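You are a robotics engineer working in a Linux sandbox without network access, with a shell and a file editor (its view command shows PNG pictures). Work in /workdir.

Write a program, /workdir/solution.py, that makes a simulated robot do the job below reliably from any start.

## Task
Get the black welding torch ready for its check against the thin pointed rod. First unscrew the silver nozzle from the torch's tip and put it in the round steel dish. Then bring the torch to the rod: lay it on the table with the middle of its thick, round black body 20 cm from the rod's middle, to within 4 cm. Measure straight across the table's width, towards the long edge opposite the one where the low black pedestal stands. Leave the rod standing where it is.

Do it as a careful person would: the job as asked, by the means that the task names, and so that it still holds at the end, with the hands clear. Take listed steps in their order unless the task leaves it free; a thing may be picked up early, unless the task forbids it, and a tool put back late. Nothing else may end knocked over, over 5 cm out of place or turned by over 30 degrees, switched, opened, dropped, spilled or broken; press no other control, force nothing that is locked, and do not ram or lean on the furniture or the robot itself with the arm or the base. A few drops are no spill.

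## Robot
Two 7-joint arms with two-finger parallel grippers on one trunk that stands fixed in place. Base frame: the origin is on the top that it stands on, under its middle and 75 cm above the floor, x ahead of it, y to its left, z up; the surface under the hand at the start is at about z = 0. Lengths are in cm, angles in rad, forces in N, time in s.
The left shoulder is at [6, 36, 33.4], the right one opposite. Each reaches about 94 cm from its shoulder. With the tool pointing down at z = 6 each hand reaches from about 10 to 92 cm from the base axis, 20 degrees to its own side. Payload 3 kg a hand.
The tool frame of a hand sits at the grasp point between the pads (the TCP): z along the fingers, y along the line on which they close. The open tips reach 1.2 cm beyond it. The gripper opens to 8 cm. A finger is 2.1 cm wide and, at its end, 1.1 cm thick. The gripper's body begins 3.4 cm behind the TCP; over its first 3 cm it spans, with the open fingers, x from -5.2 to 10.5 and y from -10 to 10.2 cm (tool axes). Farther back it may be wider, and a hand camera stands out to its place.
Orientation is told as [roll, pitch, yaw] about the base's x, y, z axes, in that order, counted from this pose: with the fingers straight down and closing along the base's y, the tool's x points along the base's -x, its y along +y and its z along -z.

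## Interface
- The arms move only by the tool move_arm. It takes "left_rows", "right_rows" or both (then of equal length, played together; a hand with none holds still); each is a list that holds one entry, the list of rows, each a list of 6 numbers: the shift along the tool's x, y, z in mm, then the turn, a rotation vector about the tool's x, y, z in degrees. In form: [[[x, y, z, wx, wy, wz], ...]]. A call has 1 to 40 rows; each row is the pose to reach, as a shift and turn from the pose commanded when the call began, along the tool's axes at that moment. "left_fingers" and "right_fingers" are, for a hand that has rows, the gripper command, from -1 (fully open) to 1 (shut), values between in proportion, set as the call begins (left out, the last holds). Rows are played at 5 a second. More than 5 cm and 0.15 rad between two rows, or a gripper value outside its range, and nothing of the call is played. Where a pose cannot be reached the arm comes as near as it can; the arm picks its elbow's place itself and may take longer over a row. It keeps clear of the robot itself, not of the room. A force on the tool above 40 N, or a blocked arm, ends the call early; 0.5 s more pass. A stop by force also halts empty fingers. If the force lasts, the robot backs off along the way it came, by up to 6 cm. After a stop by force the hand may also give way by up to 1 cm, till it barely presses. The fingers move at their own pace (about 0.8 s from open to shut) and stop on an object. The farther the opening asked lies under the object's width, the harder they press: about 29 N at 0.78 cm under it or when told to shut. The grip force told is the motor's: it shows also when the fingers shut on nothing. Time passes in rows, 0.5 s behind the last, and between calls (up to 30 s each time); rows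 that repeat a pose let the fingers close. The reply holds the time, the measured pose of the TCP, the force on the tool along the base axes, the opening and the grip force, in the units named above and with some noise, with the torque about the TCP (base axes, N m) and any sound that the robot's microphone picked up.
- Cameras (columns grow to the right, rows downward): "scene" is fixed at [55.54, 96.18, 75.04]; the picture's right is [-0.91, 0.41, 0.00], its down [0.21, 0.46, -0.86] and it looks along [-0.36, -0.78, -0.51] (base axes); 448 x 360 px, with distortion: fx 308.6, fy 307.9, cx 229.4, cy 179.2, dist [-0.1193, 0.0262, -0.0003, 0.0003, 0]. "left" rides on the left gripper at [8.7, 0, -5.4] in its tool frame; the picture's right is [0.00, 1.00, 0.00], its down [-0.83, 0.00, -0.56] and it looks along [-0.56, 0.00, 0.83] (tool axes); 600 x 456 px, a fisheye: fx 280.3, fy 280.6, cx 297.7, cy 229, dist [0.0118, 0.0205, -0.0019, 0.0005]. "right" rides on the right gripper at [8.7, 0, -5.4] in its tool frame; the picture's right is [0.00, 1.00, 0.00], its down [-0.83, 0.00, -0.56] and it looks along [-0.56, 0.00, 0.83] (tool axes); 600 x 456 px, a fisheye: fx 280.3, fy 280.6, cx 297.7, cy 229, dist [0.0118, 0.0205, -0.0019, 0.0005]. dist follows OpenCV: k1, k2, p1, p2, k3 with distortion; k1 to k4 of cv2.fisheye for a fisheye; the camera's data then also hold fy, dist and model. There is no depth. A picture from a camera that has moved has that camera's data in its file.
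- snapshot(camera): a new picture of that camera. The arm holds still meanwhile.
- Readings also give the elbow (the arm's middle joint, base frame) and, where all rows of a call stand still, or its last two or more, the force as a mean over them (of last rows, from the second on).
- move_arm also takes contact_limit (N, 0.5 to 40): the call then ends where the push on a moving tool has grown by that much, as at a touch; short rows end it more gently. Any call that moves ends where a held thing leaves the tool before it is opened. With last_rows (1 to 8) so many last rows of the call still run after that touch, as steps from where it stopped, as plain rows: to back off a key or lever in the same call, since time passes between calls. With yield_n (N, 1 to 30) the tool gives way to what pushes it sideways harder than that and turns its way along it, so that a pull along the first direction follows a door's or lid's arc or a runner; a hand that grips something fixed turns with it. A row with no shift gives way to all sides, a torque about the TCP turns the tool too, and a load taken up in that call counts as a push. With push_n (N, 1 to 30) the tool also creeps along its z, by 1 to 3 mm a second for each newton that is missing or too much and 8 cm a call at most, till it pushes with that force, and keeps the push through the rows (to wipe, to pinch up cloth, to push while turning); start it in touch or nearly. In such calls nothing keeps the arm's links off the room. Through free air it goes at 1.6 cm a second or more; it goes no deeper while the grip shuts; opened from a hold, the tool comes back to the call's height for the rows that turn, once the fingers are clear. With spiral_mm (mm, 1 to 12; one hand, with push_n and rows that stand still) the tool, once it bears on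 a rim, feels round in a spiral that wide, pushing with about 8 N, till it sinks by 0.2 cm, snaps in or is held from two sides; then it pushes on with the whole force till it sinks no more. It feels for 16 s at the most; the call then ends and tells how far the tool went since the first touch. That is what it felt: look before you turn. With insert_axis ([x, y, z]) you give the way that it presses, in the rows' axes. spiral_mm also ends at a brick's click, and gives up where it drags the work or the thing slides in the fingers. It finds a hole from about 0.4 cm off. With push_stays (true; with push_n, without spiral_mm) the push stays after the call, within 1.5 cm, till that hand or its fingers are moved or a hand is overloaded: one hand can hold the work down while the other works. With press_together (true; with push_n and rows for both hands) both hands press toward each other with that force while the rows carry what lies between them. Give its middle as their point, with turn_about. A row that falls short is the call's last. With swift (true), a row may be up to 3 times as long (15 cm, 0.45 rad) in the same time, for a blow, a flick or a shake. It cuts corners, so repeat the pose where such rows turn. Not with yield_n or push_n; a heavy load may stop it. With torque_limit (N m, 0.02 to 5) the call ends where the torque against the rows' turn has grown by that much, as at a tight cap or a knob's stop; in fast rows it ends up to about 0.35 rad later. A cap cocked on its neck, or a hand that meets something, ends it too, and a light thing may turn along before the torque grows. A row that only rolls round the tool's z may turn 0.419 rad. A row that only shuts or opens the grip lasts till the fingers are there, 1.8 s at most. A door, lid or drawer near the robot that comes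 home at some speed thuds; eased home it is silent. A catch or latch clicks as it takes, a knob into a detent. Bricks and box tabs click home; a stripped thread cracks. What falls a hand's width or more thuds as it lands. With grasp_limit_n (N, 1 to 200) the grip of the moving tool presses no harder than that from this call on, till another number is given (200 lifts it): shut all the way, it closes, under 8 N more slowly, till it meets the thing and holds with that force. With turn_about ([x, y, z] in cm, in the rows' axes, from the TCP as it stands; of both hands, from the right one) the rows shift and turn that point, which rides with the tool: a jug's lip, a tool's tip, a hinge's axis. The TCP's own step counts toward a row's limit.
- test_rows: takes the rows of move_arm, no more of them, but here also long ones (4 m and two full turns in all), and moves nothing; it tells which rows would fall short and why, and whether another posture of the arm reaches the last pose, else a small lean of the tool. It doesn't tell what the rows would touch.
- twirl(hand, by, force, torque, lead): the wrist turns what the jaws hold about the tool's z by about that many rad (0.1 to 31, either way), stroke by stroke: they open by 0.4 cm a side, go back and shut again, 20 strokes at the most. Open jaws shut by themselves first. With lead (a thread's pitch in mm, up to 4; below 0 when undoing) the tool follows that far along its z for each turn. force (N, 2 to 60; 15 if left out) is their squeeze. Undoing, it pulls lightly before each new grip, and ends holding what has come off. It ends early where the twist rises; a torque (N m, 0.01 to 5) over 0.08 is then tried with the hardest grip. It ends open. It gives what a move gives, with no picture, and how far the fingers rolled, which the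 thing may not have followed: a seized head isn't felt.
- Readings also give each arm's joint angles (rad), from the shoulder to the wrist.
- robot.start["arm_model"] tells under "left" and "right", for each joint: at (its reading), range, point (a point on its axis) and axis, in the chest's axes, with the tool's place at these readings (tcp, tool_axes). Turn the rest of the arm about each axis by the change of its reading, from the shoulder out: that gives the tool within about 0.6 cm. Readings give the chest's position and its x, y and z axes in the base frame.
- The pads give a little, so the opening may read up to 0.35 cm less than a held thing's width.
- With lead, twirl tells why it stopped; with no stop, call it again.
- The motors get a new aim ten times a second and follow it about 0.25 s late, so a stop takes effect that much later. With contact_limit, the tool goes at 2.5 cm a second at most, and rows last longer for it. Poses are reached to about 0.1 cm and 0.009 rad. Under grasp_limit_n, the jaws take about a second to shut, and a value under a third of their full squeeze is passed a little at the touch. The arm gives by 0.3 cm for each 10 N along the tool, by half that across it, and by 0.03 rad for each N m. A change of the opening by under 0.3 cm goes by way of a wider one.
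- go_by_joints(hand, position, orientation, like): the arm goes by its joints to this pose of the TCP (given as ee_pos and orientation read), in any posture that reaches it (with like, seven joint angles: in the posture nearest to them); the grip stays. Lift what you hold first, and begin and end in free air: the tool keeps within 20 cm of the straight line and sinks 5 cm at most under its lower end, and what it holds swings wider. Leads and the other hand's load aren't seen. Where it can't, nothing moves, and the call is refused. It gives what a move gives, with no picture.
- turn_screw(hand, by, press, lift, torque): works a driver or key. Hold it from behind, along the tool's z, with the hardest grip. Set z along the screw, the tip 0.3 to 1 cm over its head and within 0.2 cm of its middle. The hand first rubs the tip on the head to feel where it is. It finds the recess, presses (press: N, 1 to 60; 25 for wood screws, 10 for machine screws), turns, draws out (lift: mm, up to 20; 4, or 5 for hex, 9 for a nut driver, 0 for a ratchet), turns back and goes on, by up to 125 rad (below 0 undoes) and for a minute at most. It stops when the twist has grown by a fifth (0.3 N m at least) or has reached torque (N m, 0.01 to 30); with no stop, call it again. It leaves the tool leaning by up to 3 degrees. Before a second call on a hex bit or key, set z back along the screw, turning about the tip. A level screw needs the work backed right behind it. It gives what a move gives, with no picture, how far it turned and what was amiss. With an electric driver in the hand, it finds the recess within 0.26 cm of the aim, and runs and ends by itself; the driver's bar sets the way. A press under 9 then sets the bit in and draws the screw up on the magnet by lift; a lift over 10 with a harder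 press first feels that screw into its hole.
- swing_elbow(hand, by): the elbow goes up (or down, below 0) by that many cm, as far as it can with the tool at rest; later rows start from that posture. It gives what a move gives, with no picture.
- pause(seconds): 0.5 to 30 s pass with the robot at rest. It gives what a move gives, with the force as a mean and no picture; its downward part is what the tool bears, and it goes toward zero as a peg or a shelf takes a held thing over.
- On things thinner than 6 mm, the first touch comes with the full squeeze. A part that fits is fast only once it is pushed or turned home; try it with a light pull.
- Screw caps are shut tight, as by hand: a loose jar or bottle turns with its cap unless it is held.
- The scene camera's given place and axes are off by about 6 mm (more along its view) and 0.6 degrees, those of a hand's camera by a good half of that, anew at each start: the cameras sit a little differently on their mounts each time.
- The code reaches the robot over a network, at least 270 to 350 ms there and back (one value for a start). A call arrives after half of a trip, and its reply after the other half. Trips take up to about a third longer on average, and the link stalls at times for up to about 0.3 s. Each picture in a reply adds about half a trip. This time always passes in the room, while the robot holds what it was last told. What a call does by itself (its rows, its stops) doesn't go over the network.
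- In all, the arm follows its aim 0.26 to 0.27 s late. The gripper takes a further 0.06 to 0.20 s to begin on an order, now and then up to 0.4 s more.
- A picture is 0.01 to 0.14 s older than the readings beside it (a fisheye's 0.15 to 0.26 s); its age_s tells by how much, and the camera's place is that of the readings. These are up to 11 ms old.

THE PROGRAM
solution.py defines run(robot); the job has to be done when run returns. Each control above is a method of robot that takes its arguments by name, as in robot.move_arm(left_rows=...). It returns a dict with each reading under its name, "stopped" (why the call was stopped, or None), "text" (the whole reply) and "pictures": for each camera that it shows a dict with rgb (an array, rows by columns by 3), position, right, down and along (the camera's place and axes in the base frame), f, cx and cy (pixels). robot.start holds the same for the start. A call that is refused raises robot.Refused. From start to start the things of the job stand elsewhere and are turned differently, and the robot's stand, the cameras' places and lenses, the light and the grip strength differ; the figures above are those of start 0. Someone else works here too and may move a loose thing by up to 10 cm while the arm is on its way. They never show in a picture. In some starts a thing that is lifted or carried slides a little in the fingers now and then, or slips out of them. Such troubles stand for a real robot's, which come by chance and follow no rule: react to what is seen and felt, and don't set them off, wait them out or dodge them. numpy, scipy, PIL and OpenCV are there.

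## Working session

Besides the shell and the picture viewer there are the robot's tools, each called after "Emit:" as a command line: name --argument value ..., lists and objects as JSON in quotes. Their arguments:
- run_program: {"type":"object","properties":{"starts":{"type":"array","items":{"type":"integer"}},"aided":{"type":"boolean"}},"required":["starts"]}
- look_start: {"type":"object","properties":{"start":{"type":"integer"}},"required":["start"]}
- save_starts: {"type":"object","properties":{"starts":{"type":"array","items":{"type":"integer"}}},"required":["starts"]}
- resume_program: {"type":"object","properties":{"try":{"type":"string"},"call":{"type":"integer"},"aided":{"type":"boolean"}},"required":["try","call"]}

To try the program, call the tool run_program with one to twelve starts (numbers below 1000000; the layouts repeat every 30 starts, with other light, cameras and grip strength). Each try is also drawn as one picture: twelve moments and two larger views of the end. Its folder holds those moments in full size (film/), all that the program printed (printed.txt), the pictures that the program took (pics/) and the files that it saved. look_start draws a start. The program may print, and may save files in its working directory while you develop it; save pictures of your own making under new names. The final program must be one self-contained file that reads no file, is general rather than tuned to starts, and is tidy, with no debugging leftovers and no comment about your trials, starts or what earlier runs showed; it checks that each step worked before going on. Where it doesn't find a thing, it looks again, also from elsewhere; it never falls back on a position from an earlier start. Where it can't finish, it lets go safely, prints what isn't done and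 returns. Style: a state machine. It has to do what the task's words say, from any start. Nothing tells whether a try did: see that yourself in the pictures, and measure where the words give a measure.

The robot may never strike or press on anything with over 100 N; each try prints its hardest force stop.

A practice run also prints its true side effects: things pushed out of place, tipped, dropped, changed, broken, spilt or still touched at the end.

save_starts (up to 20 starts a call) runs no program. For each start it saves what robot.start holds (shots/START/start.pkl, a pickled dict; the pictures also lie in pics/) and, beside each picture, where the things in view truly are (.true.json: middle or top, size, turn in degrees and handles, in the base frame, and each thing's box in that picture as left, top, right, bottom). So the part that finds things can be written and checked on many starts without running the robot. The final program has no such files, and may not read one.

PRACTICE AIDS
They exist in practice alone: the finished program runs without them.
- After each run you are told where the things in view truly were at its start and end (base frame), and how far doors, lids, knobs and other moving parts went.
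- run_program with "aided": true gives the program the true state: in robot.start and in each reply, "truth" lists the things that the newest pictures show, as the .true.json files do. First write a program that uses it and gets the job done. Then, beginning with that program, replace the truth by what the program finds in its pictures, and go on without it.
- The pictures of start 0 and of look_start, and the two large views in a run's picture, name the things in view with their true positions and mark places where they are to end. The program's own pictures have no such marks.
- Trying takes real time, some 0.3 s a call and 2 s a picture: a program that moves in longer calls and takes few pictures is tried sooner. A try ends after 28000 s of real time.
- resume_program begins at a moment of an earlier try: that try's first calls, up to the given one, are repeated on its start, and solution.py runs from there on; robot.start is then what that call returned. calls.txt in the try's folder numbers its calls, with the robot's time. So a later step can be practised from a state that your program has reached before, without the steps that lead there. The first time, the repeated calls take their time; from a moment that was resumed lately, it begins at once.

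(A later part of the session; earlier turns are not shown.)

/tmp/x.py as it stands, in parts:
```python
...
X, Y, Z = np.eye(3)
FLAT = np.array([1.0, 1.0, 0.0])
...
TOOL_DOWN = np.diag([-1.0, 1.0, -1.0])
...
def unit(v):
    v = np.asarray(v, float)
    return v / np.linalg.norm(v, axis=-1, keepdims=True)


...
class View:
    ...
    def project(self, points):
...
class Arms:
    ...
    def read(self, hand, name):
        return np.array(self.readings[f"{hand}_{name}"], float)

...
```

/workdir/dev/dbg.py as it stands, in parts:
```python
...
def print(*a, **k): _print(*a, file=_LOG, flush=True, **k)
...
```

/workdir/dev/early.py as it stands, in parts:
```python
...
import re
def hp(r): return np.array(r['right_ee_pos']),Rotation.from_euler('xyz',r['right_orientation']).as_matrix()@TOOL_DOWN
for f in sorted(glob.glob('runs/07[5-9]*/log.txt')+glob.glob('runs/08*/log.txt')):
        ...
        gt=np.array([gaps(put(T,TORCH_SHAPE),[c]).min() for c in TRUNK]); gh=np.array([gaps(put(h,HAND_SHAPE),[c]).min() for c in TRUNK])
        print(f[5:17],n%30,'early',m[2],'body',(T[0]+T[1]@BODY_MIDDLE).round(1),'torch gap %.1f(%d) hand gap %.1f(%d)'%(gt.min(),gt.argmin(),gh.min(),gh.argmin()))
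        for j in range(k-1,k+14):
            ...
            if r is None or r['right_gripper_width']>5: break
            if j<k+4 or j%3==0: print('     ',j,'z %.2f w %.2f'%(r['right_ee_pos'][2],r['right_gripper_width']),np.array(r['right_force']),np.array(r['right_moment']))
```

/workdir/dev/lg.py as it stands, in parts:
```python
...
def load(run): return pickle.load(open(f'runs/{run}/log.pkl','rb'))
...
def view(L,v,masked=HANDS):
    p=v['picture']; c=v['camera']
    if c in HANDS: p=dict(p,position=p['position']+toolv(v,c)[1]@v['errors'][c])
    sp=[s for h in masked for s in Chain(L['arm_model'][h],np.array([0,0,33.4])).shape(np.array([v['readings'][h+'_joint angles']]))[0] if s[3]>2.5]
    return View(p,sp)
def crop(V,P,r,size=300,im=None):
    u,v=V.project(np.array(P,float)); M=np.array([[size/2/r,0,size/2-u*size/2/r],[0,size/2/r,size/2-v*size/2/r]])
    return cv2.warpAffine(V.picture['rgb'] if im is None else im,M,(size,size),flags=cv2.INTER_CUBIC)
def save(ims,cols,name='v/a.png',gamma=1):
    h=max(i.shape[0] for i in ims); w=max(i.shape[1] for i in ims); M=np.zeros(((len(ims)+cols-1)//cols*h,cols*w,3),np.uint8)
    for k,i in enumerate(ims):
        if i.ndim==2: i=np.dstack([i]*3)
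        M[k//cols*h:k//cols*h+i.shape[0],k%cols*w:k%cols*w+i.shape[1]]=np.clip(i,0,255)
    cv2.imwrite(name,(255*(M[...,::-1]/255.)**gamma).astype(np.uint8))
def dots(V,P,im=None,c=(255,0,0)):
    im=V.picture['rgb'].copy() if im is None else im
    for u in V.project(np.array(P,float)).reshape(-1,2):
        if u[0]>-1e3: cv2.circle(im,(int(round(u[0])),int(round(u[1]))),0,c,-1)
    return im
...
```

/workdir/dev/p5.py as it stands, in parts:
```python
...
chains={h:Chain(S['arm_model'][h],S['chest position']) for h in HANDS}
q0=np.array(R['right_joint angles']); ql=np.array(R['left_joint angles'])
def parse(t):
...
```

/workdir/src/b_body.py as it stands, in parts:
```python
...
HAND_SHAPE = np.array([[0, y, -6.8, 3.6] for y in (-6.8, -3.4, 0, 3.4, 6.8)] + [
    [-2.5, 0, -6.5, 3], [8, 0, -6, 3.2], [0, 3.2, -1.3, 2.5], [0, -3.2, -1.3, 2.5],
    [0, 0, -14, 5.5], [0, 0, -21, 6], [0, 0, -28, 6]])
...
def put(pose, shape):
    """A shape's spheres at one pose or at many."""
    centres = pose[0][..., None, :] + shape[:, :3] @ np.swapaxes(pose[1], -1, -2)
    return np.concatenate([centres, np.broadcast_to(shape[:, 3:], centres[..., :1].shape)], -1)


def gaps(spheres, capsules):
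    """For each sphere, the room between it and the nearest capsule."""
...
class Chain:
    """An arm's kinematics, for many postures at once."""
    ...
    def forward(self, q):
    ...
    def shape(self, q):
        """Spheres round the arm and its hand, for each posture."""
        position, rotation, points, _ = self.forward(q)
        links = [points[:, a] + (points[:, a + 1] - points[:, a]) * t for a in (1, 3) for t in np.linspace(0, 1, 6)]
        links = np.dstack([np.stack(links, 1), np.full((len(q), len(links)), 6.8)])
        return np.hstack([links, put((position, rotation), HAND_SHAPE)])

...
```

```bash
cd /workdir && cat src/c_see.py; cat dev/retake.py | head -40
```

```text
# ---------------------------------------------------------------- seeing

class View:
    """A picture that can be asked for its light and colour at points in the room; unseen points give NaN."""

    def __init__(self, picture, hidden=()):
        self.picture, self.eye = picture, np.array(picture["position"], float)
        self.axes = np.array([picture["right"], picture["down"], picture["along"]], float)
        rgb = cv2.GaussianBlur(picture["rgb"].astype(np.float32), (0, 0), 0.7)
        red, green, blue = np.log(rgb + 10).transpose(2, 0, 1)
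        self.layers = {"light": np.log(rgb.mean(2) + 10), "green": green - (red + blue) / 2, "warm": red - blue}
        greenish = np.maximum(self.layers["green"] - np.quantile(self.layers["green"], 0.3), 0)
        self.layers["dull"] = 5 * greenish - self.layers["light"]
        blind = np.zeros(red.shape, np.uint8)
        if picture["model"] == "fisheye":
            rows, columns = np.indices(blind.shape)
            blind[np.hypot(columns - picture["cx"], rows - picture["cy"]) > 1.1 * picture["f"]] = 1
        for *centre, radius in hidden:
            distance, pixel = np.linalg.norm(centre - self.eye), self.project(np.array(centre))
            if distance > 1.5 * radius and pixel[0] > -1e3:
                cv2.circle(blind, tuple(int(v) for v in pixel), int(picture["f"] * radius / distance), 1, -1)
        for layer in self.layers.values():
            layer[blind > 0] = np.nan

    def project(self, points):
        x, y, z = np.moveaxis((points - self.eye) @ self.axes.T, -1, 0)
        k, r = self.picture["dist"], np.hypot(x, y) + 1e-9
        angle = np.arctan2(r, z)
        if self.picture["model"] == "fisheye":
            s, widest = angle ** 2, 1.5
            scale = angle * (1 + s * (k[0] + s * (k[1] + s * (k[2] + s * k[3])))) / r
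        else:
            s, widest = np.tan(np.minimum(angle, 1.0)) ** 2, 1.0
            scale = np.sqrt(s) * (1 + s * (k[0] + s * (k[1] + s * k[4]))) / r
        pixel = np.stack([self.picture["f"] * x * scale + self.picture["cx"],
                          self.picture["fy"] * y * scale + self.picture["cy"]], -1)
        return np.where(angle[..., None] < widest, pixel, -1e4)

    def at(self, layer, points):
        return self.sample(self.layers[layer], points)

    def sample(self, image, points):
        pixels = self.project(points).astype(np.float32)
        shape = pixels.shape[:-1]
        pixels = pixels.reshape(shape[0], -1, 2)
        return cv2.remap(image, pixels, None, cv2.INTER_LINEAR, borderValue=np.nan).reshape(shape)


def soft(contrast, full):
    """A contrast as a vote between -1 and 1; what is not seen does not vote."""
    return np.nan_to_num(np.tanh(contrast / full))


def grid(centre, half, step):
    """Points on the table's plane, in rows along x and columns along y."""
    x, y = (np.arange(-h, h + step / 2, step) for h in np.broadcast_to(half, 2))
    return np.dstack([*np.meshgrid(x, y, indexing="ij"), np.zeros((len(x), len(y)))]) + np.asarray(centre) * FLAT


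def peaks(score, points, count, apart):
    """The best places in a map of scores, with their scores."""
    score, found = score.copy(), []
    for _ in range(count):
        best = np.unravel_index(score.argmax(), score.shape)
        found.append((points[best], score[best]))
        score[np.linalg.norm(points - points[best], axis=-1) < apart] = -np.inf
    return found


class Table:
    """The table top: its middle, and the level direction across it that leads away from the pedestal."""

    def __init__(self, middle, across):
        self.middle, self.across, self.along = middle, across, np.cross(Z, across)

    def inside(self, points):
        """How far points lie within the table's edge."""
        offset = points - self.middle
        return np.minimum(TABLE_HALF_WIDTH - abs(offset @ self.across), TABLE_HALF_LENGTH - abs(offset @ self.along))

    def points(self, step):
        x, y, _ = np.moveaxis(grid(np.zeros(3), (TABLE_HALF_WIDTH, TABLE_HALF_LENGTH), step), -1, 0)
        return self.middle + x[..., None] * self.across + y[..., None] * self.along


def find_table(views):
    """Fit the top's rectangle against the green floor, then look for the dark pedestal beyond its long edges."""
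    points = grid(20 * X, 110, 1.0)
    floors, lights = [], []
    for view in views:
        green, light = view.at("green", points), view.at("light", points)
        seen = np.clip(green[np.isfinite(green)] * 400 + 100, 0, 255).astype(np.uint8)
        split = (cv2.threshold(seen, 0, 255, cv2.THRESH_OTSU)[0] - 100) / 400
        floors.append(np.tanh((green - split) / 0.03))
        lights.append(light - np.median(light[green > split]))
    floor = np.nan_to_num(np.fmax.reduce(floors)).astype(np.float32)
    x, y, _ = np.moveaxis(grid(np.zeros(3), 80, 1.0), -1, 0)
    best = (-np.inf, None, None)
    for angle in np.arange(0, np.pi, np.pi / 180):
        u, v = x * np.cos(angle) + y * np.sin(angle), y * np.cos(angle) - x * np.sin(angle)
        beyond = np.maximum(abs(u) - TABLE_HALF_WIDTH, abs(v) - TABLE_HALF_LENGTH)
        band = (np.clip(beyond, -1, 1) * np.clip(6 - abs(beyond), 0, 1)).astype(np.float32)
        middle, score = peaks(cv2.filter2D(floor, -1, band / abs(band).sum()), points, 1, 1)[0]
        best = max(best, (score, middle, angle), key=lambda fit: fit[0])
    score, middle, angle = best
    u, v = ((points - middle) @ level(angle + k) for k in (0, np.pi / 2))
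    dark = sum(cv2.erode(((light < -0.8) & (floor < 0.5)).astype(np.uint8), np.ones((7, 7))).astype(float)
               for light, floor in zip(lights, floors))
    ahead, behind = (dark[(abs(side * u - TABLE_HALF_WIDTH - 22) < 22) & (abs(v) < TABLE_HALF_LENGTH)].sum()
                     for side in (1, -1))
    DBG('table', round(float(score), 2), ahead, behind)
    if score < 0.4 or max(ahead, behind) < 2 * min(ahead, behind) + 30:
        return None
    return Table(middle, level(angle) * (-1 if ahead > behind else 1))


def find_rod(views, points):
    """The foot of a thin dark upright line that the views agree on; points is a grid with steps of 0.4."""
    def votes(view, feet, full):
        line = feet[..., None, :] + np.linspace(2, ROD_HEIGHT - 1, 8)[:, None] * Z
        sight = line - view.eye
        side = unit(np.cross(Z, sight)) * np.maximum(0.8, np.linalg.norm(sight, axis=-1, keepdims=True) / 90)
        flanks = np.minimum(view.at("light", line + side), view.at("light", line - side))
        return soft(flanks - view.at("light", line), full).mean(-1).astype(np.float32)

    maps = [cv2.GaussianBlur(cv2.dilate(votes(view, points, 0.2).clip(0) ** 2, np.ones((3, 3))), (0, 0), 1.0) ** 0.5
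            for view in views]
    foot = best_fit(peaks(np.mean(maps, 0), points, 2, 6), 0.35, 1.15)
    if foot is None:
        return None
    near_views = [view for view in views if view.picture["model"] == "fisheye"]
    return climb(lambda feet: sum(votes(view, feet, 1.0) for view in near_views), foot, FLAT * 0.3)[0]


def best_fit(fits, least, lead):
    """The best of these fits, if its score is high enough and far enough ahead of the next one's."""
    (_, second), (best, score) = sorted(fits, key=lambda fit: fit[1])[-2:]
    DBG('  fit', best, score, second)
    return best if score > least and score > lead * second else None


def clear_spots(points, radius, capsules):
    """Those of the points round which a ball of this radius keeps off the capsules."""
    spots = points.reshape(-1, 3)
    return spots[gaps(np.column_stack([spots, np.full(len(spots), radius)]), capsules) > 0]


def find_dish(views, points, step):
    """The middle of a bright round rim that the views agree on; points is a grid with this step."""
    around = level(np.arange(0, 2 * np.pi, np.pi / 18))

    def score(middles, reach):
        rim = [(middles[:, None] + around * DISH_RADIUS + Z * DISH_RIM, -around[None])]
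        return np.mean([edge_votes(view, "light", rim, reach, 0.25).mean(1) for view in views], 0)

    spots = clear_spots(points, DISH_RADIUS - 2, TRUNK)
    return best_fit([climb(lambda trials: score(trials, 0.4), spot, FLAT * 0.5)
                     for spot, _ in peaks(score(spots, 1.3 * step), spots, 3, 8)], 0.35, 1.3)


# The black part's outline: height along the torch's z, radius, and the radius's slope.
OUTLINE = np.array([[z, 0.9, 0] for z in np.arange(1.8, 10.5, 1.2)] + [
    [0.6, 1.8, 0], [-0.8, 1.8, 0], [-2.2, 2.85, -0.4], [-3.0, 3.5, -1.0], [-3.5, 3.95, -0.8], [-4.0, 4.3, -0.6],
    [-4.5, 4.55, -0.4], [-5.5, 4.85, -0.15], [-6.5, 4.9, 0], [-8.3, 4.5, 0.2], [-9.2, 4.25, 0.3]])
BENT_OUTLINE = [[d, 0.9, 0] for d in (2.0, 2.8, 3.6)]
SILVER_RINGS = ((9.6, 4.2), (11.3, 4.6))
BRASS_RING = (4.2, 5.1)
NOZZLE_OUTLINE = [[d, 1.0, 0] for d in (5.6, 6.4, 7.2, 8.0, 8.8)]
LOOSE_OUTLINE = [[d, 1.0, 0] for d in np.linspace(-2, 2, 5)]
NOZZLE_PLACE = 2.9
PAD_CORNER = (1.0, 4.85, -0.52)


def sideways(eye, origin, axis):
    """For axes through origins: the eye's height along them, its distance from them, and the way to it and across."""
    height = ((eye - origin) * axis).sum(-1, keepdims=True)
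    toward = eye - origin - height * axis
    return height, np.linalg.norm(toward, axis=-1, keepdims=True), unit(toward), np.cross(axis, unit(toward))


def contour(eye, origin, axis, profile):
    """Where a turned shape's outline lies as seen from the eye, and the outward normals there."""
    height, radius, slope = np.tile(np.asarray(profile, float), (2, 1)).T[..., None]
    origin, axis = origin[:, None], axis[:, None]
    eye_height, distance, toward, across = sideways(eye, origin, axis)
    cosine = np.clip((radius - slope * (height - eye_height)) / distance, -1, 1)
    radial = cosine * toward + np.sqrt(1 - cosine ** 2) * np.repeat([[1], [-1]], len(profile), 0) * across
    return origin + height * axis + radius * radial, unit(radial - slope * axis)


def facing(eye, origin, axis, height, radius):
    """Three points on the eye's side of a ring, and the axis at each."""
    _, _, toward, across = sideways(eye, origin[:, None], axis[:, None])
    angle = np.array([[-0.6], [0.0], [0.6]])
    points = (origin + height * axis)[:, None] + radius * (np.cos(angle) * toward + np.sin(angle) * across)
    return points, np.broadcast_to(axis[:, None], points.shape)


def edge_votes(view, layer, parts, reach, full):
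    """For each edge point of the parts, the vote that the layer rises along its normal."""
    points, normals = (np.concatenate(column, 1) for column in zip(*parts))
    return soft(view.at(layer, points + normals * reach) - view.at(layer, points - normals * reach), full)


def brass_votes(view, bend, tip, reach):
    """The votes that the brass ring behind the nozzle begins and ends where it should."""
    (low, normal), (high, _) = (facing(view.eye, bend, tip, d, 1.0) for d in BRASS_RING)
    return edge_votes(view, "warm", [(low, normal), (high, -normal)], min(reach, 0.4), 0.5)


def torch_score(view, poses, reach):
    """How well the view shows the torch at each of these poses: black outline, silver rings and brass ring."""
    origin, rotation = poses
    neck, bend, tip = rotation[..., 2], origin + rotation @ BEND, rotation @ NOZZLE_AXIS
    parts = [contour(view.eye, origin, neck, OUTLINE), contour(view.eye, bend, tip, BENT_OUTLINE)]
    parts += [facing(view.eye, origin, -neck, depth, radius) for depth, radius in SILVER_RINGS]
    return np.hstack([edge_votes(view, "light", parts, reach, 0.3), brass_votes(view, bend, tip, reach)]).mean(1)


def fit_torch(views, stance, reaches):
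    """The stance, near the given one, at which the views show the torch at rest; and its score."""
    for reach in reaches:
        stance, score = climb(lambda trials: np.mean([torch_score(view, torch_at(trials), reach) for view in views], 0),
                              stance, stance_of(1, 1, heading=0.4 if is_standing(stance) else 0.07) * reach)
    return stance, score


def find_torch(views, points):
    """The stance of the lying or standing torch: a dark ball with a thin dark neck running out of it."""
    around, spots = level(np.arange(0, 2 * np.pi, np.pi / 8)), clear_spots(points, BODY_RADIUS - 1, TRUNK)
    total = 0
    for view in views:
        middle = spots[:, None] + Z * BODY_RADIUS
        sight = unit(middle - view.eye)
        right = unit(np.cross(sight, view.axes[1]))
        rays = around[:, :1] * right + around[:, 1:2] * np.cross(sight, right)
        total = total + soft(view.at("light", middle + rays * 5.8) - view.at("light", middle + rays * 3.6), 0.4).mean(-1)
    fits = []
    for middle, _ in peaks(total, spots, 3, 8):
        near, headings = np.linspace(-2.4, 2.4, 5), np.arange(0, 2 * np.pi, 0.08)
        x, y, heading = (part.ravel() for part in np.meshgrid(middle[0] + near, middle[1] + near, headings))
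        kinds = lying(x, y, heading, LYING_ROLL), lying(x, y, heading, -LYING_ROLL), standing(x, y, heading, LYING_ROLL)
        rough = [trials[sum(torch_score(view, torch_at(trials), 0.8) for view in views).argmax()] for trials in kinds]
        fits.append(max((fit_torch(views, stance, (0.8, 0.45)) for stance in rough), key=lambda fit: fit[1]))
    stance = best_fit(fits, 0.3, 1.0)
    if stance is None or is_standing(stance):
        return stance
    fits = [fit_torch(views, lying(*stance[[0, 1, 3]], side * roll), (0.8, 0.45, 0.3))
            for side in (1, -1) for roll in (LYING_ROLL, *ROLLED_OVER)]
    DBG('  rolls', np.array([score for _, score in fits]))
    return max(fits, key=lambda fit: fit[1] - 0.08 * abs(fit[0][5]))[0]


def find_nozzle(views, spots):
    """The middle and axis of the loose nozzle at one of the spots on the table: a short bright bar that is not green."""
    def score(trials, reach):
        middle, axis = trials[:, :3], level(trials[:, 3])
        ends = axis[:, None] * [[1], [-1]]
        faces = middle[:, None] + ends * NOZZLE_LENGTH / 2, ends
        votes = [edge_votes(view, "dull", [contour(view.eye, middle, axis, LOOSE_OUTLINE), faces], reach, 0.4)
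                 for view in views]
        return np.sort(np.mean(votes, 0), 1) @ np.linspace(2, 0, 12) / 12

    around = level(np.arange(0, 2 * np.pi, np.pi / 6))
    outer, inner = (spots[:, None] + radius * around for radius in (3.2, 0.5))
    blobs = sum(soft(view.at("dull", outer) - view.at("dull", inner), 0.4).mean(1) for view in views)
    fits = []
    for spot, _ in peaks(blobs, spots, 12, 3):
        trials = bars(grid(spot, 1.2, 0.6).reshape(-1, 3) + Z * spot[2])
        fits.append(climb(lambda trials: score(trials, 0.5), trials[score(trials, 0.7).argmax()], [0.3, 0.3, 0, 0.15]))
    best = max(fits, key=lambda fit: fit[1])
    best = best_fit([best] + [fit for fit in fits if np.linalg.norm((fit[0] - best[0])[:2]) > 3] + [(None, 0)], 0.36, 1.25)
    return None if best is None else (best[:3], level(best[3]))


def bars(middles):
    """Rows of x, y, z and heading: each of the middles with every heading."""
    return np.array([[*middle, heading] for middle in middles for heading in np.arange(0, np.pi, 0.15)])


def find_nozzle_in_dish(views, dish):
    """The middle and axis of the nozzle in the dish: a streaky bluish bar on the plain floor, beside the copper tips."""
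    floor = grid(dish, 4, 0.35).reshape(-1, 3) + Z * (DISH_FLOOR + 1)
    trials = bars(floor[np.linalg.norm((floor - dish) * FLAT, axis=1) < 4.1])
    along, across, _ = grid(np.zeros(3), (2.2, 0.7), 0.45).reshape(-1, 3).T[..., None]
    points = trials[:, None, :3] + along * level(trials[:, 3:]) + across * level(trials[:, 3:] + np.pi / 2)
    cues = []
    for view in views:
        plain, light = view.at("warm", floor[None]), view.layers["light"]
        if unit(view.eye - dish)[2] > 0.8 and np.isfinite(plain).mean() > 0.9:
            warm = view.layers["warm"] - np.nanmedian(plain)
            slope = np.hypot(cv2.Sobel(light, -1, 1, 0), cv2.Sobel(light, -1, 0, 1))
            streaks = cv2.GaussianBlur(np.tanh(0.6 * slope), (0, 0), 1)
            steel = np.minimum(streaks + np.clip(-5 * warm, 0, 1), 1) * (cv2.dilate(warm, np.ones((3, 3))) < 0.15)
            cues.append(np.nan_to_num(view.sample(steel, points)))
    if not cues:
        return None
    scores = np.sort(np.mean(cues, 0), 1) @ np.linspace(2, 0, len(along)) / len(along)
    best = trials[scores.argmax()]
    DBG('  in dish', best, scores.max(), len(cues))
    return (best[:3], level(best[3])) if scores.max() > 0.47 else None


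def fit_nozzle(views, pose):
    """The pose, near the given one, at which the views show the standing torch's neck and nozzle; and its score."""
    def varied(change):
        rotation = turn(change[..., 3:]) @ pose[1]
        return pose[0] + change[..., :3], rotation

    def score(view, poses, reach):
        origin, rotation = poses
        bend, tip = origin + rotation @ BEND, rotation @ NOZZLE_AXIS
        black = [contour(view.eye, origin, rotation[..., 2], OUTLINE[2:8]), contour(view.eye, bend, tip, BENT_OUTLINE)]
        silver = [contour(view.eye, bend, tip, NOZZLE_OUTLINE)]
        return np.hstack([edge_votes(view, "light", black, reach, 0.3), brass_votes(view, bend, tip, reach),
                          abs(edge_votes(view, "light", silver, min(reach, 0.2), 0.3))]).mean(1)

    change = np.zeros(6)
    for reach in (0.9, 0.5, 0.25, 0.12):
        change, best = climb(lambda trials: np.mean([score(view, varied(trials), reach) for view in views], 0)
                             - 0.01 * ((trials / [1, 1, 0.5, 0.1, 0.1, 0.3]) ** 2).sum(1),
                             change, np.array([0.6, 0.6, 0.4, 0.05, 0.05, 0.2]) * reach)
    return varied(change), best


def free_places(view, dish):
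    """The best places for the nozzle beside the copper tips in the dish, as (middle, axis, share of copper there)."""
    floor = grid(dish, DISH_FLOOR_RADIUS, 0.15) + Z * (DISH_FLOOR + 0.35)
    floor = floor[None, np.linalg.norm((floor - dish) * FLAT, axis=-1) < DISH_FLOOR_RADIUS - 0.5]
    warm = view.at("warm", floor)[0]
    copper = np.nan_to_num(np.clip((warm - np.nanmedian(warm) - 0.15) / 0.3, 0, 1))
    outward = level(np.arange(0, 2 * np.pi, np.pi / 36))
    out, beside = ((floor[0] - dish) @ way.T for way in (outward, np.cross(Z, outward)))
    weights = np.exp(-((out - NOZZLE_PLACE) / 1.5) ** 2 - (beside / (0.7 * NOZZLE_LENGTH)) ** 4)
    share = copper @ weights / weights.sum(0)
    DBG('copper', copper.sum(), share.min(), share.max())
    return [(dish + way * NOZZLE_PLACE, np.cross(Z, way), -free) for way, free in peaks(-share, outward, 6, 0.4)]


def mounting_error(picture, tool):
    """How far a hand's camera sits from its given place, in the tool's axes, judged by the edges of the open pads."""
    view, (x, y, z) = View(picture), PAD_CORNER
    edges = [(x, y, z + d) for d in (0.1, 0.4, 0.7, 1.0, 1.3)] + [(x - d, y, z) for d in (0.15, 0.5, 0.85, 1.2, 1.5)]
    points = np.vstack([edges, np.multiply(edges, [1, -1, 1])])
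    outward = np.sign(points) * Y
    error = np.zeros(3)
    for reach in (0.3, 0.12, 0.06):
        error, score = climb(lambda trials: edge_votes(view, "light", [(
            tool[0] + (points - trials[:, None]) @ tool[1].T, (outward @ tool[1].T)[None])], reach, 1.0).mean(1),
            error, np.ones(3) * reach)
    DBG('mount', error, round(float(score), 2))
    return error if score > 0.3 else np.zeros(3)
exec(open('dev/lg.py').read()); exec(open('dev/lay.py').read())
import re,os,collections
def DBG(*a): pass
start=pickle.load(open('shots/1/start.pkl','rb'))
class Fake:
    Refused=RuntimeError
    def __init__(s): s.start=start
    def go_by_joints(s,hand,position,orientation,like):
        r=dict(s.arms.readings); r[hand+'_joint angles']=like; r[hand+'_ee_pos']=position; r[hand+'_orientation']=orientation; r['stopped']=None; return r
    def test_rows(s,**k): return {'text':'every row is ok'}
def newjob(l):
    f=Fake(); J=Job(f); f.arms=J.arms; rod,dish,top,yaw=LAYOUTS_HERE[l]
    J.rod,J.dish=np.array([*rod,0.]),np.array([*dish,0.]); J.table=Table(np.array([*top,0.]),-level(np.radians(yaw+90))); return J
def drops():
    rng=np.random.default_rng(1); out=[]
    for d in sorted(glob.glob('runs/068_*')+glob.glob('runs/071_*')+glob.glob('runs/070_*')):
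        s=open(d+'/log.txt').read(); l=int(d.split('start')[1])%30
        if '== lay_torch' not in s: continue
        s=s[s.index('== lay_torch'):]; s=s[:s.index('lifted')] if 'lifted' in s else s
        m=re.findall(r'carry (\[\[.*\]\]) \[(.*?)\]',s)
        if not m: continue
        free=np.array(eval(m[-1][0])); end=np.array(m[-1][1].split(),float)
        way=np.array([standing(48,-19,1.5,1.42)]+[[*f,1.42,0] for f in free]+[end])
        for st in sample(way,6,1)[:-1]:
            p=st[:3]+level(st[3])*rng.uniform(0,11)*(1-st[4]/1.76)*1.5+rng.normal(size=3)*2
            out.append((l,lying(p[0],p[1],st[3]+rng.normal()*0.3,1.42*rng.choice([1,-1]))))
    return out
if __name__=='__main__':
  C=collections.Counter()
  for l,t in drops():
    J=newjob(l); J.torch=t
    if gaps(put(torch_at(t),TORCH_SHAPE),[(J.rod,J.rod+Z*13,0.8)]+J.things()[1:]+TRUNK).min()<0: C['collides']+=1; continue
    res={}
    for hand in HANDS:
        J=newjob(l); J.torch=t
        J.face(OTHER[hand],PARKING); J.face(hand,LOOKOUTS[0][1]); r0=J.arms.readings
        col=np.array([6,36*(1 if hand=='right' else -1),0.]); sh,el=J.arms.shape(OTHER[hand])[[0,5],:3]
        for name,leans,aw,rod in (('now',[0],((20,7),(9,0),(0,0)),2.0),('lean',[0,-.3,.3],((20,7),(9,0),(0,0)),1.0),('short',[0,-.3,.3],((14,2),(9,0),(0,0)),1.0)):
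            J.arms.readings=r0
            ch=[t+stance_of(roll=-a,lean=a) for a in leans]
```

```bash
cd /workdir && ls runs | tail -12; cat dev/lg.py; cat dev/x_wrist.py; ls runs/087_start562; grep -n "Trouble\|==\|touched\|bear\|stopped" runs/087_start562/log.txt | tail -50
```

```text
086_start618
086_start619
086_start620
086_start621
086_start622
086_start623
087_start532
087_start553
087_start562
087_start575
088_start562
089_start562
import time,glob,pickle,sys
def DBG(*a): print(*[round(float(x), 2) if isinstance(x, (float, np.floating)) else x for x in a],end='; ')
for f in sorted(glob.glob('src/*.py')): exec(open(f).read())
np.set_printoptions(precision=2,suppress=True,linewidth=200)
def load(run): return pickle.load(open(f'runs/{run}/log.pkl','rb'))
def toolv(v,h): r=v['readings']; return np.array(r[h+'_ee_pos']),Rotation.from_euler('xyz',r[h+'_orientation']).as_matrix()@TOOL_DOWN
def view(L,v,masked=HANDS):
    p=v['picture']; c=v['camera']
    if c in HANDS: p=dict(p,position=p['position']+toolv(v,c)[1]@v['errors'][c])
    sp=[s for h in masked for s in Chain(L['arm_model'][h],np.array([0,0,33.4])).shape(np.array([v['readings'][h+'_joint angles']]))[0] if s[3]>2.5]
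    return View(p,sp)
def crop(V,P,r,size=300,im=None):
    u,v=V.project(np.array(P,float)); M=np.array([[size/2/r,0,size/2-u*size/2/r],[0,size/2/r,size/2-v*size/2/r]])
    return cv2.warpAffine(V.picture['rgb'] if im is None else im,M,(size,size),flags=cv2.INTER_CUBIC)
def save(ims,cols,name='v/a.png',gamma=1):
    h=max(i.shape[0] for i in ims); w=max(i.shape[1] for i in ims); M=np.zeros(((len(ims)+cols-1)//cols*h,cols*w,3),np.uint8)
    for k,i in enumerate(ims):
        if i.ndim==2: i=np.dstack([i]*3)
        M[k//cols*h:k//cols*h+i.shape[0],k%cols*w:k%cols*w+i.shape[1]]=np.clip(i,0,255)
    cv2.imwrite(name,(255*(M[...,::-1]/255.)**gamma).astype(np.uint8))
def dots(V,P,im=None,c=(255,0,0)):
    im=V.picture['rgb'].copy() if im is None else im
    for u in V.project(np.array(P,float)).reshape(-1,2):
        if u[0]>-1e3: cv2.circle(im,(int(round(u[0])),int(round(u[1]))),0,c,-1)
    return im
def outline(V,caps):
    P=[]
    for a,b,r in caps:
        for t in np.linspace(0,1,25):
            c=np.array(a)+(np.array(b)-np.array(a))*t; ax=np.array(b,float)-a; s=unit(np.cross(c-V.eye,ax if np.linalg.norm(ax)>0 else Z)); u=np.cross(s,unit(c-V.eye))
            P+=[c+r*(s*np.cos(x)+u*np.sin(x)) for x in (np.linspace(0,2*np.pi,40) if t in(0,1) else (0,np.pi))]
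    return np.array(P)
def survey(self):
    a = _S["arms"] = self.arms
    self.face("left", PARKING)
    target = np.array([48., -8, 30])
    for k, yaw in enumerate((0, np.pi / 4, np.pi / 2, 3 * np.pi / 4, -np.pi / 4, -np.pi / 2)):
        a.reach("right", [[(target, turn(Z * yaw) @ TOOL_DOWN)]], [])
        if k == 0:
            a.reach("left", [[a.aim("left", target + [0, 32, 13], target + [0, 0, 13], d)] for d in (-Z, X, -X, Z)], [])
        a.look("left")
    return None
Job.survey = survey
calls.txt
film
film.png
log.pkl
log.txt
pics
printed.txt
solution.py
17:== take_torch call 9 t 11.7
24:== stand_torch call 17 t 41.4
29:    stop 21 move_arm stopped in row 16 (right hand): the force on the tool changed by as much as was asked; the
30:    touched [ 0.02  0.03 -0.15] [  0.4   0.9 -12.2] 3.63
31:      bear [  0.4   0.9 -12.2] [ 48.   -19.01  13.1 ]
32:      bear [-3.6  1.6  2.3] [ 47.93 -19.    13.08]
33:      bear [-4.5  0.6  1.4] [ 47.93 -19.    13.08]
34:      bear [-1.4  0.5 -4.9] [ 47.91 -19.    13.07]
35:      bear [-2.7  1.4  0. ] [ 47.94 -18.99  13.08]
36:== meet_nozzle call 26 t 75.8
41:      bear [-4.6  2.8  7.3] [ 47.93 -18.92  13.03]
43:== loosen call 38 t 98.3
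51:== unscrew call 58 t 137.7
68:      bear [-1.2  0.9  2.1] [ 48.01 -19.    12.98]
69:      bear [0.1 3.1 7.9] [ 47.98 -18.99  12.96]
74:      bear [0.4 2.5 2.4] [ 47.97 -19.04  12.96]
88:      bear [1.7 0.  2.8] [ 47.98 -19.2   12.98]
89:      bear [-3.1 -0.8  8.6] [ 47.98 -19.21  12.98]
95:      bear [0.7 0.2 2.6] [ 47.98 -19.21  12.98]
96:      bear [-3.1 -3.1 10.2] [ 47.98 -19.22  12.98]
97:      bear [-1.5 -2.7  1.5] [ 47.98 -19.21  12.98]
112:== place_nozzle call 132 t 300.9
125:== survey call 144 t 323.9
130:== lay_torch call 149 t 330.8
136:    stop 156 move_arm stopped in row 19 (right hand): the force on the tool changed by as much as was asked; the
137:    touched [ 0.17 -0.05  0.08] [ 1.9 -0.9 -8.8] 3.63
138:      bear [ 1.9 -0.9 -8.8] [10.08  8.84  4.19]
139:      bear [ 1.7 -2.6 -4.6] [10.04  8.88  4.13]
142:== check call 162 t 395.1
147:== take_torch call 165 t 395.1
153:== lay_torch call 172 t 412.6
158:    stop 176 move_arm stopped in row 4 (right hand): the force on the tool changed by as much as was asked; the 
159:    touched [0.42 0.24 5.13] [ -1.9   0.  -13.3] 3.6
160:      bear [ -1.9   0.  -13.3] [10.46  8.24  8.8 ]
161:      bear [-2.   0.9 -8.4] [10.53  8.29  8.59]
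162:      bear [-3.5  0.6 -9.5] [10.48  8.28  8.34]
163:      bear [-3.8 -0.4 -7.8] [10.51  8.3   8.09]
164:      bear [-5.8  0.6 -6. ] [10.51  8.32  7.9 ]
165:      bear [-4.4 -0.1 -5.5] [10.51  8.28  7.79]
166:      bear [-4.2 -0.5 -7.2] [10.41  8.27  7.65]
167:      bear [-5.2 -0.1 -5.8] [10.43  8.31  7.47]
168:      bear [-5.7  0.9 -5.7] [10.44  8.27  7.35]
169:      bear [-6.   0.2 -5.4] [10.44  8.33  7.22]
170:      bear [-4.6  0.9 -5.9] [10.41  8.32  7.12]
171:      bear [-4.7  0.6 -5.5] [10.38  8.32  6.91]
172:      bear [-5.1  0.7 -6.4] [10.33  8.27  6.81]
173:      bear [-4.3  0.2 -7.7] [10.29  8.25  6.58]
174:      bear [-4.9  0.7 -5.9] [10.34  8.28  6.36]
175:      bear [-5.5  0.1 -6.3] [10.33  8.31  6.23]
178:== check call 196 t 471.6
```

```bash
cd /workdir && cat dev/dbg.py; tail -30 runs/087_start562/calls.txt | cut -c1-220
```

```text
# ---- development hooks
import pickle, time as _time, traceback
np.set_printoptions(precision=2, suppress=True, linewidth=200)
_LOG = open('log.txt', 'w')
_print = print
def print(*a, **k): _print(*a, file=_LOG, flush=True, **k)
_S = {'views': [], 'truth': {}, 'arms': None, 'seen': {}}
def DBG(*a):
    print('   ', *[round(float(x), 2) if isinstance(x, (float, np.floating)) else x for x in a])
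def _truth(r):
    for t in r.get('truth') or []:
        if t['name'] in ('welding torch', 'steel parts dish', 'thin pointed rod', 'gas nozzle'):
            c = np.array(t.get('centre', t.get('top'))); o = _S['truth'].get(t['name'])
            if o is None or np.linalg.norm(np.array(o.get('centre', o.get('top'))) - c) > 0.6:
                print('      TRUE', t['name'], c, t.get('yaw'), t.get('tilt'))
                _S['truth'][t['name']] = t
class _Spy:
    def __init__(s, robot): s._r = robot; s.start = robot.start; s.Refused = robot.Refused; s.n = 0; _truth(robot.start)
    def __getattr__(s, name):
        def f(**kw):
            s.n += 1
            try: r = getattr(s._r, name)(**kw)
            except s._r.Refused as e:
                print('    REFUSED', s.n, name, str(e)[:200]); raise
            if r.get('stopped'): print('    stop', s.n, name, r['stopped'][:90])
            for l in r['text'].split('\n'):
                if 'sound' in l.lower() or 'hear' in l.lower(): print('    SOUND', s.n, l[:150])
            if 'left_force' in r: _S.setdefault('calls', []).append((s.n, name, {k: v for k, v in r.items() if k not in ('pictures', 'text', 'truth')}))
            if name == 'snapshot':
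                _truth(r); a = _S['arms']
                _S['views'].append(dict(n=s.n, state=_S.get('state'), camera=kw['camera'], picture=r['pictures'][kw['camera']], truth=r.get('truth'),
                                        readings={k: v for k, v in a.readings.items() if k not in ('pictures', 'text', 'truth', 'arm_model')}, errors=a.mounting_errors))
            return r
        return f
def _wrap(name):
    f = getattr(Job, name)
    def g(self, *a, **k):
        _S['state'] = name; _S['arms'] = self.arms
        print('==', name, 'call', self.arms.robot.n, 't', self.arms.readings['clock'])
        return f(self, *a, **k)
    g.__name__ = name
    setattr(Job, name, g)
_src = [n for n in Job.__dict__ if callable(Job.__dict__[n])]
for _n in _src[_src.index('survey'):]:
    if _n != 'go_on': _wrap(_n)
MOST_TROUBLES = 4
_run = run
def run(robot):
    try: _run(_Spy(robot))
    except Exception as e:
        print(traceback.format_exc()[-1200:]); _print('EXC', repr(e))
    _LOG.close(); _print(''.join(l[:110].rstrip() + '\n' for l in open('log.txt') if any(w in l for w in ('Trouble:', '  check ', 'SOUND', 'Not done', 'MODE')))[-700:])
    pickle.dump(dict(views=_S['views'], calls=_S.get('calls'), arm_model=robot.start.get('arm_model')), open('log.pkl', 'wb'))
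170 405.2 s snapshot
171 410.4 s move_arm
172 412.6 s move_arm
173 428.1 s test_rows
174 431.2 s move_arm
175 433.1 s move_arm
176 434.8 s move_arm
177 436.2 s move_arm
178 437.6 s move_arm
179 439.2 s move_arm
180 440.7 s move_arm
181 442.2 s move_arm
182 443.7 s move_arm
183 445.2 s move_arm
184 446.7 s move_arm
185 448.2 s move_arm
186 449.7 s move_arm
187 451.1 s move_arm
188 452.6 s move_arm
189 454.0 s move_arm
190 455.5 s move_arm
191 457.0 s move_arm
192 458.6 s move_arm
193 461.8 s move_arm
194 465.1 s move_arm
195 465.6 s test_rows
196 471.6 s move_arm
197 471.9 s snapshot
198 472.7 s snapshot
199 473.3 s snapshot
```

```bash
cd /workdir && cat > /tmp/w1.py <<'EOF'
exec(open('dev/lg.py').read())
for run,rng in (('087_start562',range(175,193,2)),('087_start532',None)):
    L=load(run); ch=Chain(L['arm_model']['right'],np.array([0,0,33.4]))
    rod=np.array([22.6,10.4,13.7])
    print(run)
    for n,name,r in L['calls']:
        if n<150: continue
        if rng is not None and n not in rng: continue
        q=np.array([r['right_joint angles']]); p,R,pts,h=ch.forward(q)
        P=np.array(r['right_ee_pos']); Rm=Rotation.from_euler('xyz',r['right_orientation']).as_matrix()@TOOL_DOWN
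        t=(rod-P)@Rm
        g=gaps(put((P,Rm),HAND_SHAPE),[(rod*FLAT,rod,0)]).min()
        if g>4.5: continue
        print(n,name[:5],'top',t.round(1),'gap %.1f'%g,'j6',((pts[0,5]-P)@Rm).round(1),'el',(unit(pts[0,3]-pts[0,5])@Rm).round(2),'F',np.array(r['right_force']),'M',np.array(r['right_moment']), 'down',(-Z@Rm).round(2))
EOF
python3 /tmp/w1.py | cut -c1-230; python3 - <<'EOF'
import pickle
L=pickle.load(open('/workdir/runs/087_start562/log.pkl','rb'))
print(L['arm_model']['right'])
EOF
```

```text
087_start562
175 move_ top [ -5.1   5.8 -10.4] gap 2.7 j6 [  7.9  -4.  -20.7] el [ 0.75 -0.61 -0.27] F [-5.5  4.5 -8.1] M [-0.25 -1.43  0.64] down [-0.67 -0.01  0.74]
177 move_ top [ -5.    6.  -10.7] gap 2.8 j6 [  8.   -3.8 -20.7] el [ 0.75 -0.59 -0.31] F [-2.   0.9 -8.4] M [-0.16 -1.19  0.08] down [-0.65 -0.03  0.76]
179 move_ top [ -4.8   6.  -11.1] gap 2.7 j6 [  8.   -3.7 -20.7] el [ 0.75 -0.58 -0.32] F [-3.8 -0.4 -7.8] M [-0.14 -1.53  0.13] down [-0.64 -0.03  0.77]
181 move_ top [ -4.7   6.  -11.3] gap 2.6 j6 [  8.   -3.7 -20.7] el [ 0.75 -0.57 -0.33] F [-4.4 -0.1 -5.5] M [-0.11 -1.77  0.18] down [-0.64 -0.04  0.77]
183 move_ top [ -4.6   6.1 -11.6] gap 2.5 j6 [  8.1  -3.6 -20.6] el [ 0.75 -0.57 -0.33] F [-5.2 -0.1 -5.8] M [-0.09 -1.81  0.12] down [-0.64 -0.04  0.77]
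185 move_ top [ -4.4   6.  -11.7] gap 2.3 j6 [  8.1  -3.6 -20.7] el [ 0.75 -0.57 -0.33] F [-6.   0.2 -5.4] M [-0.14 -1.89  0.17] down [-0.63 -0.04  0.77]
187 move_ top [ -4.3   6.1 -12. ] gap 2.2 j6 [  8.1  -3.6 -20.7] el [ 0.76 -0.56 -0.33] F [-4.7  0.6 -5.5] M [-0.14 -1.84  0.17] down [-0.64 -0.04  0.77]
189 move_ top [ -4.    6.1 -12.4] gap 2.0 j6 [  8.1  -3.6 -20.7] el [ 0.76 -0.56 -0.32] F [-4.3  0.2 -7.7] M [-0.2  -1.64  0.18] down [-0.64 -0.03  0.77]
191 move_ top [ -3.9   6.1 -12.6] gap 1.9 j6 [  8.1  -3.4 -20.7] el [ 0.76 -0.56 -0.33] F [-5.5  0.1 -6.3] M [-0.11 -1.83  0.11] down [-0.64 -0.04  0.77]
087_start532
150 move_ top [ -4.5   7.4 -13.7] gap 3.2 j6 [  8.8  -0.6 -20.7] el [ 0.88 -0.26 -0.41] F [0.  2.5 2. ] M [-0.01  0.16 -0.11] down [-0.61 -0.29  0.74]
153 move_ top [ -3.4   6.6 -11.8] gap 2.2 j6 [  8.   -3.5 -20.8] el [ 0.77 -0.57 -0.29] F [  0.4   0.4 -12.8] M [-0.24 -0.7   0.03] down [-0.67 -0.02  0.74]
156 move_ top [ -4.6   7.5 -13.5] gap 3.3 j6 [  8.9  -0.5 -20.7] el [ 0.88 -0.26 -0.41] F [  0.2   0.7 -11.3] M [-0.22 -0.64  0.02] down [-0.61 -0.29  0.73]
157 move_ top [ -4.4   7.5 -13.5] gap 3.2 j6 [  8.8  -0.5 -20.6] el [ 0.88 -0.25 -0.4 ] F [ 2.3 -2.3 -4.5] M [-0.12 -0.33  0.14] down [-0.62 -0.29  0.73]
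158 move_ top [ -4.2   7.6 -13.5] gap 3.2 j6 [  8.8  -0.5 -20.7] el [ 0.89 -0.25 -0.39] F [ 3.5 -3.2  0.1] M [-0.16 -0.11  0.1 ] down [-0.63 -0.29  0.72]
159 move_ top [ -4.1   7.5 -13.5] gap 3.1 j6 [  8.8  -0.5 -20.7] el [ 0.89 -0.25 -0.39] F [ 0.1 -0.2  0.1] M [ 0.01  0.03 -0.04] down [-0.63 -0.29  0.72]
177 move_ top [ -3.4   7.8 -14.1] gap 3.0 j6 [  8.8  -0.4 -20.7] el [ 0.9  -0.24 -0.36] F [0.8 1.3 3.3] M [-0.08 -0.21  0.1 ] down [-0.65 -0.29  0.7 ]
178 move_ top [ -3.4   7.8 -13.6] gap 3.0 j6 [  8.8  -0.4 -20.7] el [ 0.9  -0.24 -0.37] F [3.8 4.1 7.5] M [-0.07 -0.36 -0.7 ] down [-0.65 -0.29  0.7 ]
180 move_ top [ -6.8   6.4 -10.9] gap 4.3 j6 [  8.7  -1.  -20.7] el [ 0.87 -0.32 -0.39] F [  1.2  -0.3 -12.7] M [-0.15 -0.67  0.01] down [-0.66 -0.28  0.7 ]
181 move_ top [ -4.5   7.  -10.9] gap 2.5 j6 [  8.7  -1.4 -20.7] el [ 0.86 -0.35 -0.36] F [ -0.9  -0.6 -11.6] M [-0.21 -0.69  0.03] down [-0.68 -0.24  0.69]
182 move_ top [ -2.9   7.3 -14.1] gap 2.4 j6 [  8.8  -1.  -20.7] el [ 0.88 -0.31 -0.35] F [ -1.4  -0.1 -12.7] M [-0.22 -0.72  0.08] down [-0.67 -0.24  0.7 ]
183 move_ top [ -2.8   7.2 -14.2] gap 2.3 j6 [  8.8  -1.1 -20.6] el [ 0.88 -0.31 -0.35] F [-1.2 -0.3 -0.3] M [-0.35 -0.67  0.13] down [-0.67 -0.24  0.7 ]
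184 move_ top [ -2.8   7.2 -14.2] gap 2.3 j6 [  8.8  -1.  -20.7] el [ 0.88 -0.31 -0.35] F [0.3 1.2 1.9] M [-0.05 -0.07  0.04] down [-0.67 -0.24  0.7 ]
185 move_ top [ -6.5   6.1 -10.2] gap 3.8 j6 [  8.7  -1.7 -20.7] el [ 0.84 -0.38 -0.38] F [ 0.  -0.6 -0.2] M [0.01 0.01 0.02] down [-0.68 -0.25  0.69]
{'at': [0.08988, -0.32254, 0.08744, 2.42723, 0.03211, 1.03585, 0.15656], 'range': [[-2.86234, 2.86234], [-1.72788, 1.72788], [-2.86234, 2.86234], [0.10472, 3.03687], [-2.86234, 2.86234], [-0.57596, 3.12414], [-3.64774, 2.07694]], 'point': [[6.0, -36.0, 0.0], [6.0, -36.0, 0.0], [-3.97, -36.9, 29.97], [3.72, -35.48, 32.58], [40.47, -29.42, 20.1], [40.47, -29.42, 20.1], [49.16, -28.05, 9.4]], 'axis': [[0.0, 0.0, 1.0], [-0.0897, 0.996, 0.0], [-0.3157, -0.0284, 0.9484], [-0.1719, 0.9847, -0.0277], [0.8498, 0.134, -0.5098], [-0.1558, 0.9878, 0.0], [0.0001, 0.0, -1.0]], 'slides': [False, False, False, False, False, False, False], 'tcp': [49.16, -28.05, -0.6], 'tool_axes': [[-1.0, 0.0002, -0.0001], [0.0002, 1.0, 0.0], [0.0001, 0.0, -1.0]]}
```

```bash
cd /workdir && python3 - <<'EOF'
import json,glob
f=sorted(glob.glob('shots/22/**/*scene*.true.json',recursive=True))[0]
for t in json.load(open(f)) if isinstance(json.load(open(f)),list) else json.load(open(f)).get('things',json.load(open(f))):
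    print(t)
EOF
ls runs/087_start562/film runs/087_start562/pics | head -80 | tr '\n' ' '
```

```text
{'name': 'welding torch', 'centre': [46.9, -21.4, 3.9], 'size': [21.4, 9.8, 32.8], 'yaw': -19.0, 'tilt': 92, 'foot_top_z': [-4.1, 11.8], 'box': [99, 174, 165, 218]}
{'name': 'gas nozzle', 'centre': [42.4, -5.9, 1.1], 'size': [2.0, 2.0, 5.2], 'yaw': -19.0, 'tilt': 92, 'foot_top_z': [-0.2, 2.3], 'box': [158, 208, 167, 219]}
{'name': 'steel parts dish', 'centre': [43.8, 23.9, 2.1], 'size': [15.0, 14.6, 4.2], 'yaw': 155.0, 'tilt': 0, 'foot_top_z': [0.0, 4.2], 'box': [194, 231, 235, 267]}
{'name': 'welding table top', 'top': [25.0, 15.0, 0.0], 'size': [116.0, 76.0], 'yaw': -90.0}
{'name': 'contact tip', 'centre': [42.7, 21.5, 1.7], 'size': [0.8, 2.8, 0.7], 'yaw': -100.0, 'tilt': 0, 'foot_top_z': [1.4, 2.1]}
{'name': 'contact tip', 'centre': [43.4, 23.1, 1.7], 'size': [0.8, 2.8, 0.7], 'yaw': -105.0, 'tilt': 0, 'foot_top_z': [1.4, 2.1]}
{'name': 'contact tip', 'centre': [44.1, 24.6, 1.7], 'size': [0.8, 2.8, 0.7], 'yaw': -110.0, 'tilt': 0, 'foot_top_z': [1.4, 2.1]}
{'name': 'contact tip', 'centre': [44.9, 26.2, 1.7], 'size': [0.8, 2.8, 0.7], 'yaw': -115.0, 'tilt': 0, 'foot_top_z': [1.4, 2.1]}
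runs/087_start562/film: 00_0s.png 01_26s.png 02_65s.png 03_87s.png 04_113s.png 05_145s.png 06_173s.png 07_216s.png 08_271s.png 09_332s.png 10_397s.png 11_474s.png  runs/087_start562/pics: 000_left.json 000_left.png 000_right.json 000_right.png 000_scene.json 000_scene.png 002_left.json 002_left.png 004_right.json 004_right.png 007_left.json 007_left.png 010_right.json 010_right.png 011_scene.json 011_scene.png 016_right.json 016_right.png 019_right.json 019_right.png 040_left.json 040_left.png 042_left.json 042_left.png 166_left.json 166_left.png 169_left.json 169_left.png 175_left.json 175_left.png 177_left.json 177_left.png 179_left.json 179_left.png 181_left.json 181_left.png 182_scene.json 182_scene.png 199_right.json 199_right.png 200_left.json 200_left.png 201_scene.json 201_scene.png 204_right.json 204_right.png 206_right.json 206_right.png 235_right.json 235_right.png 236_left.json 236_left.png 237_scene.json 237_scene.png 
```

```bash
cd /workdir && cat > /tmp/w2.py <<'EOF'
exec(open('dev/lg.py').read())
L=load('087_start562')
ims=[]
for v in L['views']:
    if v['n']>=160 or v['n']<9:
        V=view(L,v,[]); P=np.array([22.6,10.4,8]); u=V.project(P)
        d=np.linalg.norm(P-V.eye); r=V.picture['f']*11/d
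        if 0<u[0]<V.picture['rgb'].shape[1] and 0<u[1]<V.picture['rgb'].shape[0]:
            im=dots(V,[[22.6,10.4,13.7],[22.6,10.4,0]]); ims.append(crop(V,P,r,300,im)); print(v['n'],v['camera'],round(d))
save(ims[:12],4,'v/rod.png',0.7)
EOF
python3 /tmp/w2.py
```

```text
2 left 40
4 right 49
6 left 55
8 right 64
163 right 28
164 left 55
165 scene 125
168 right 27
170 right 22
197 right 29
198 left 55
199 scene 125
```

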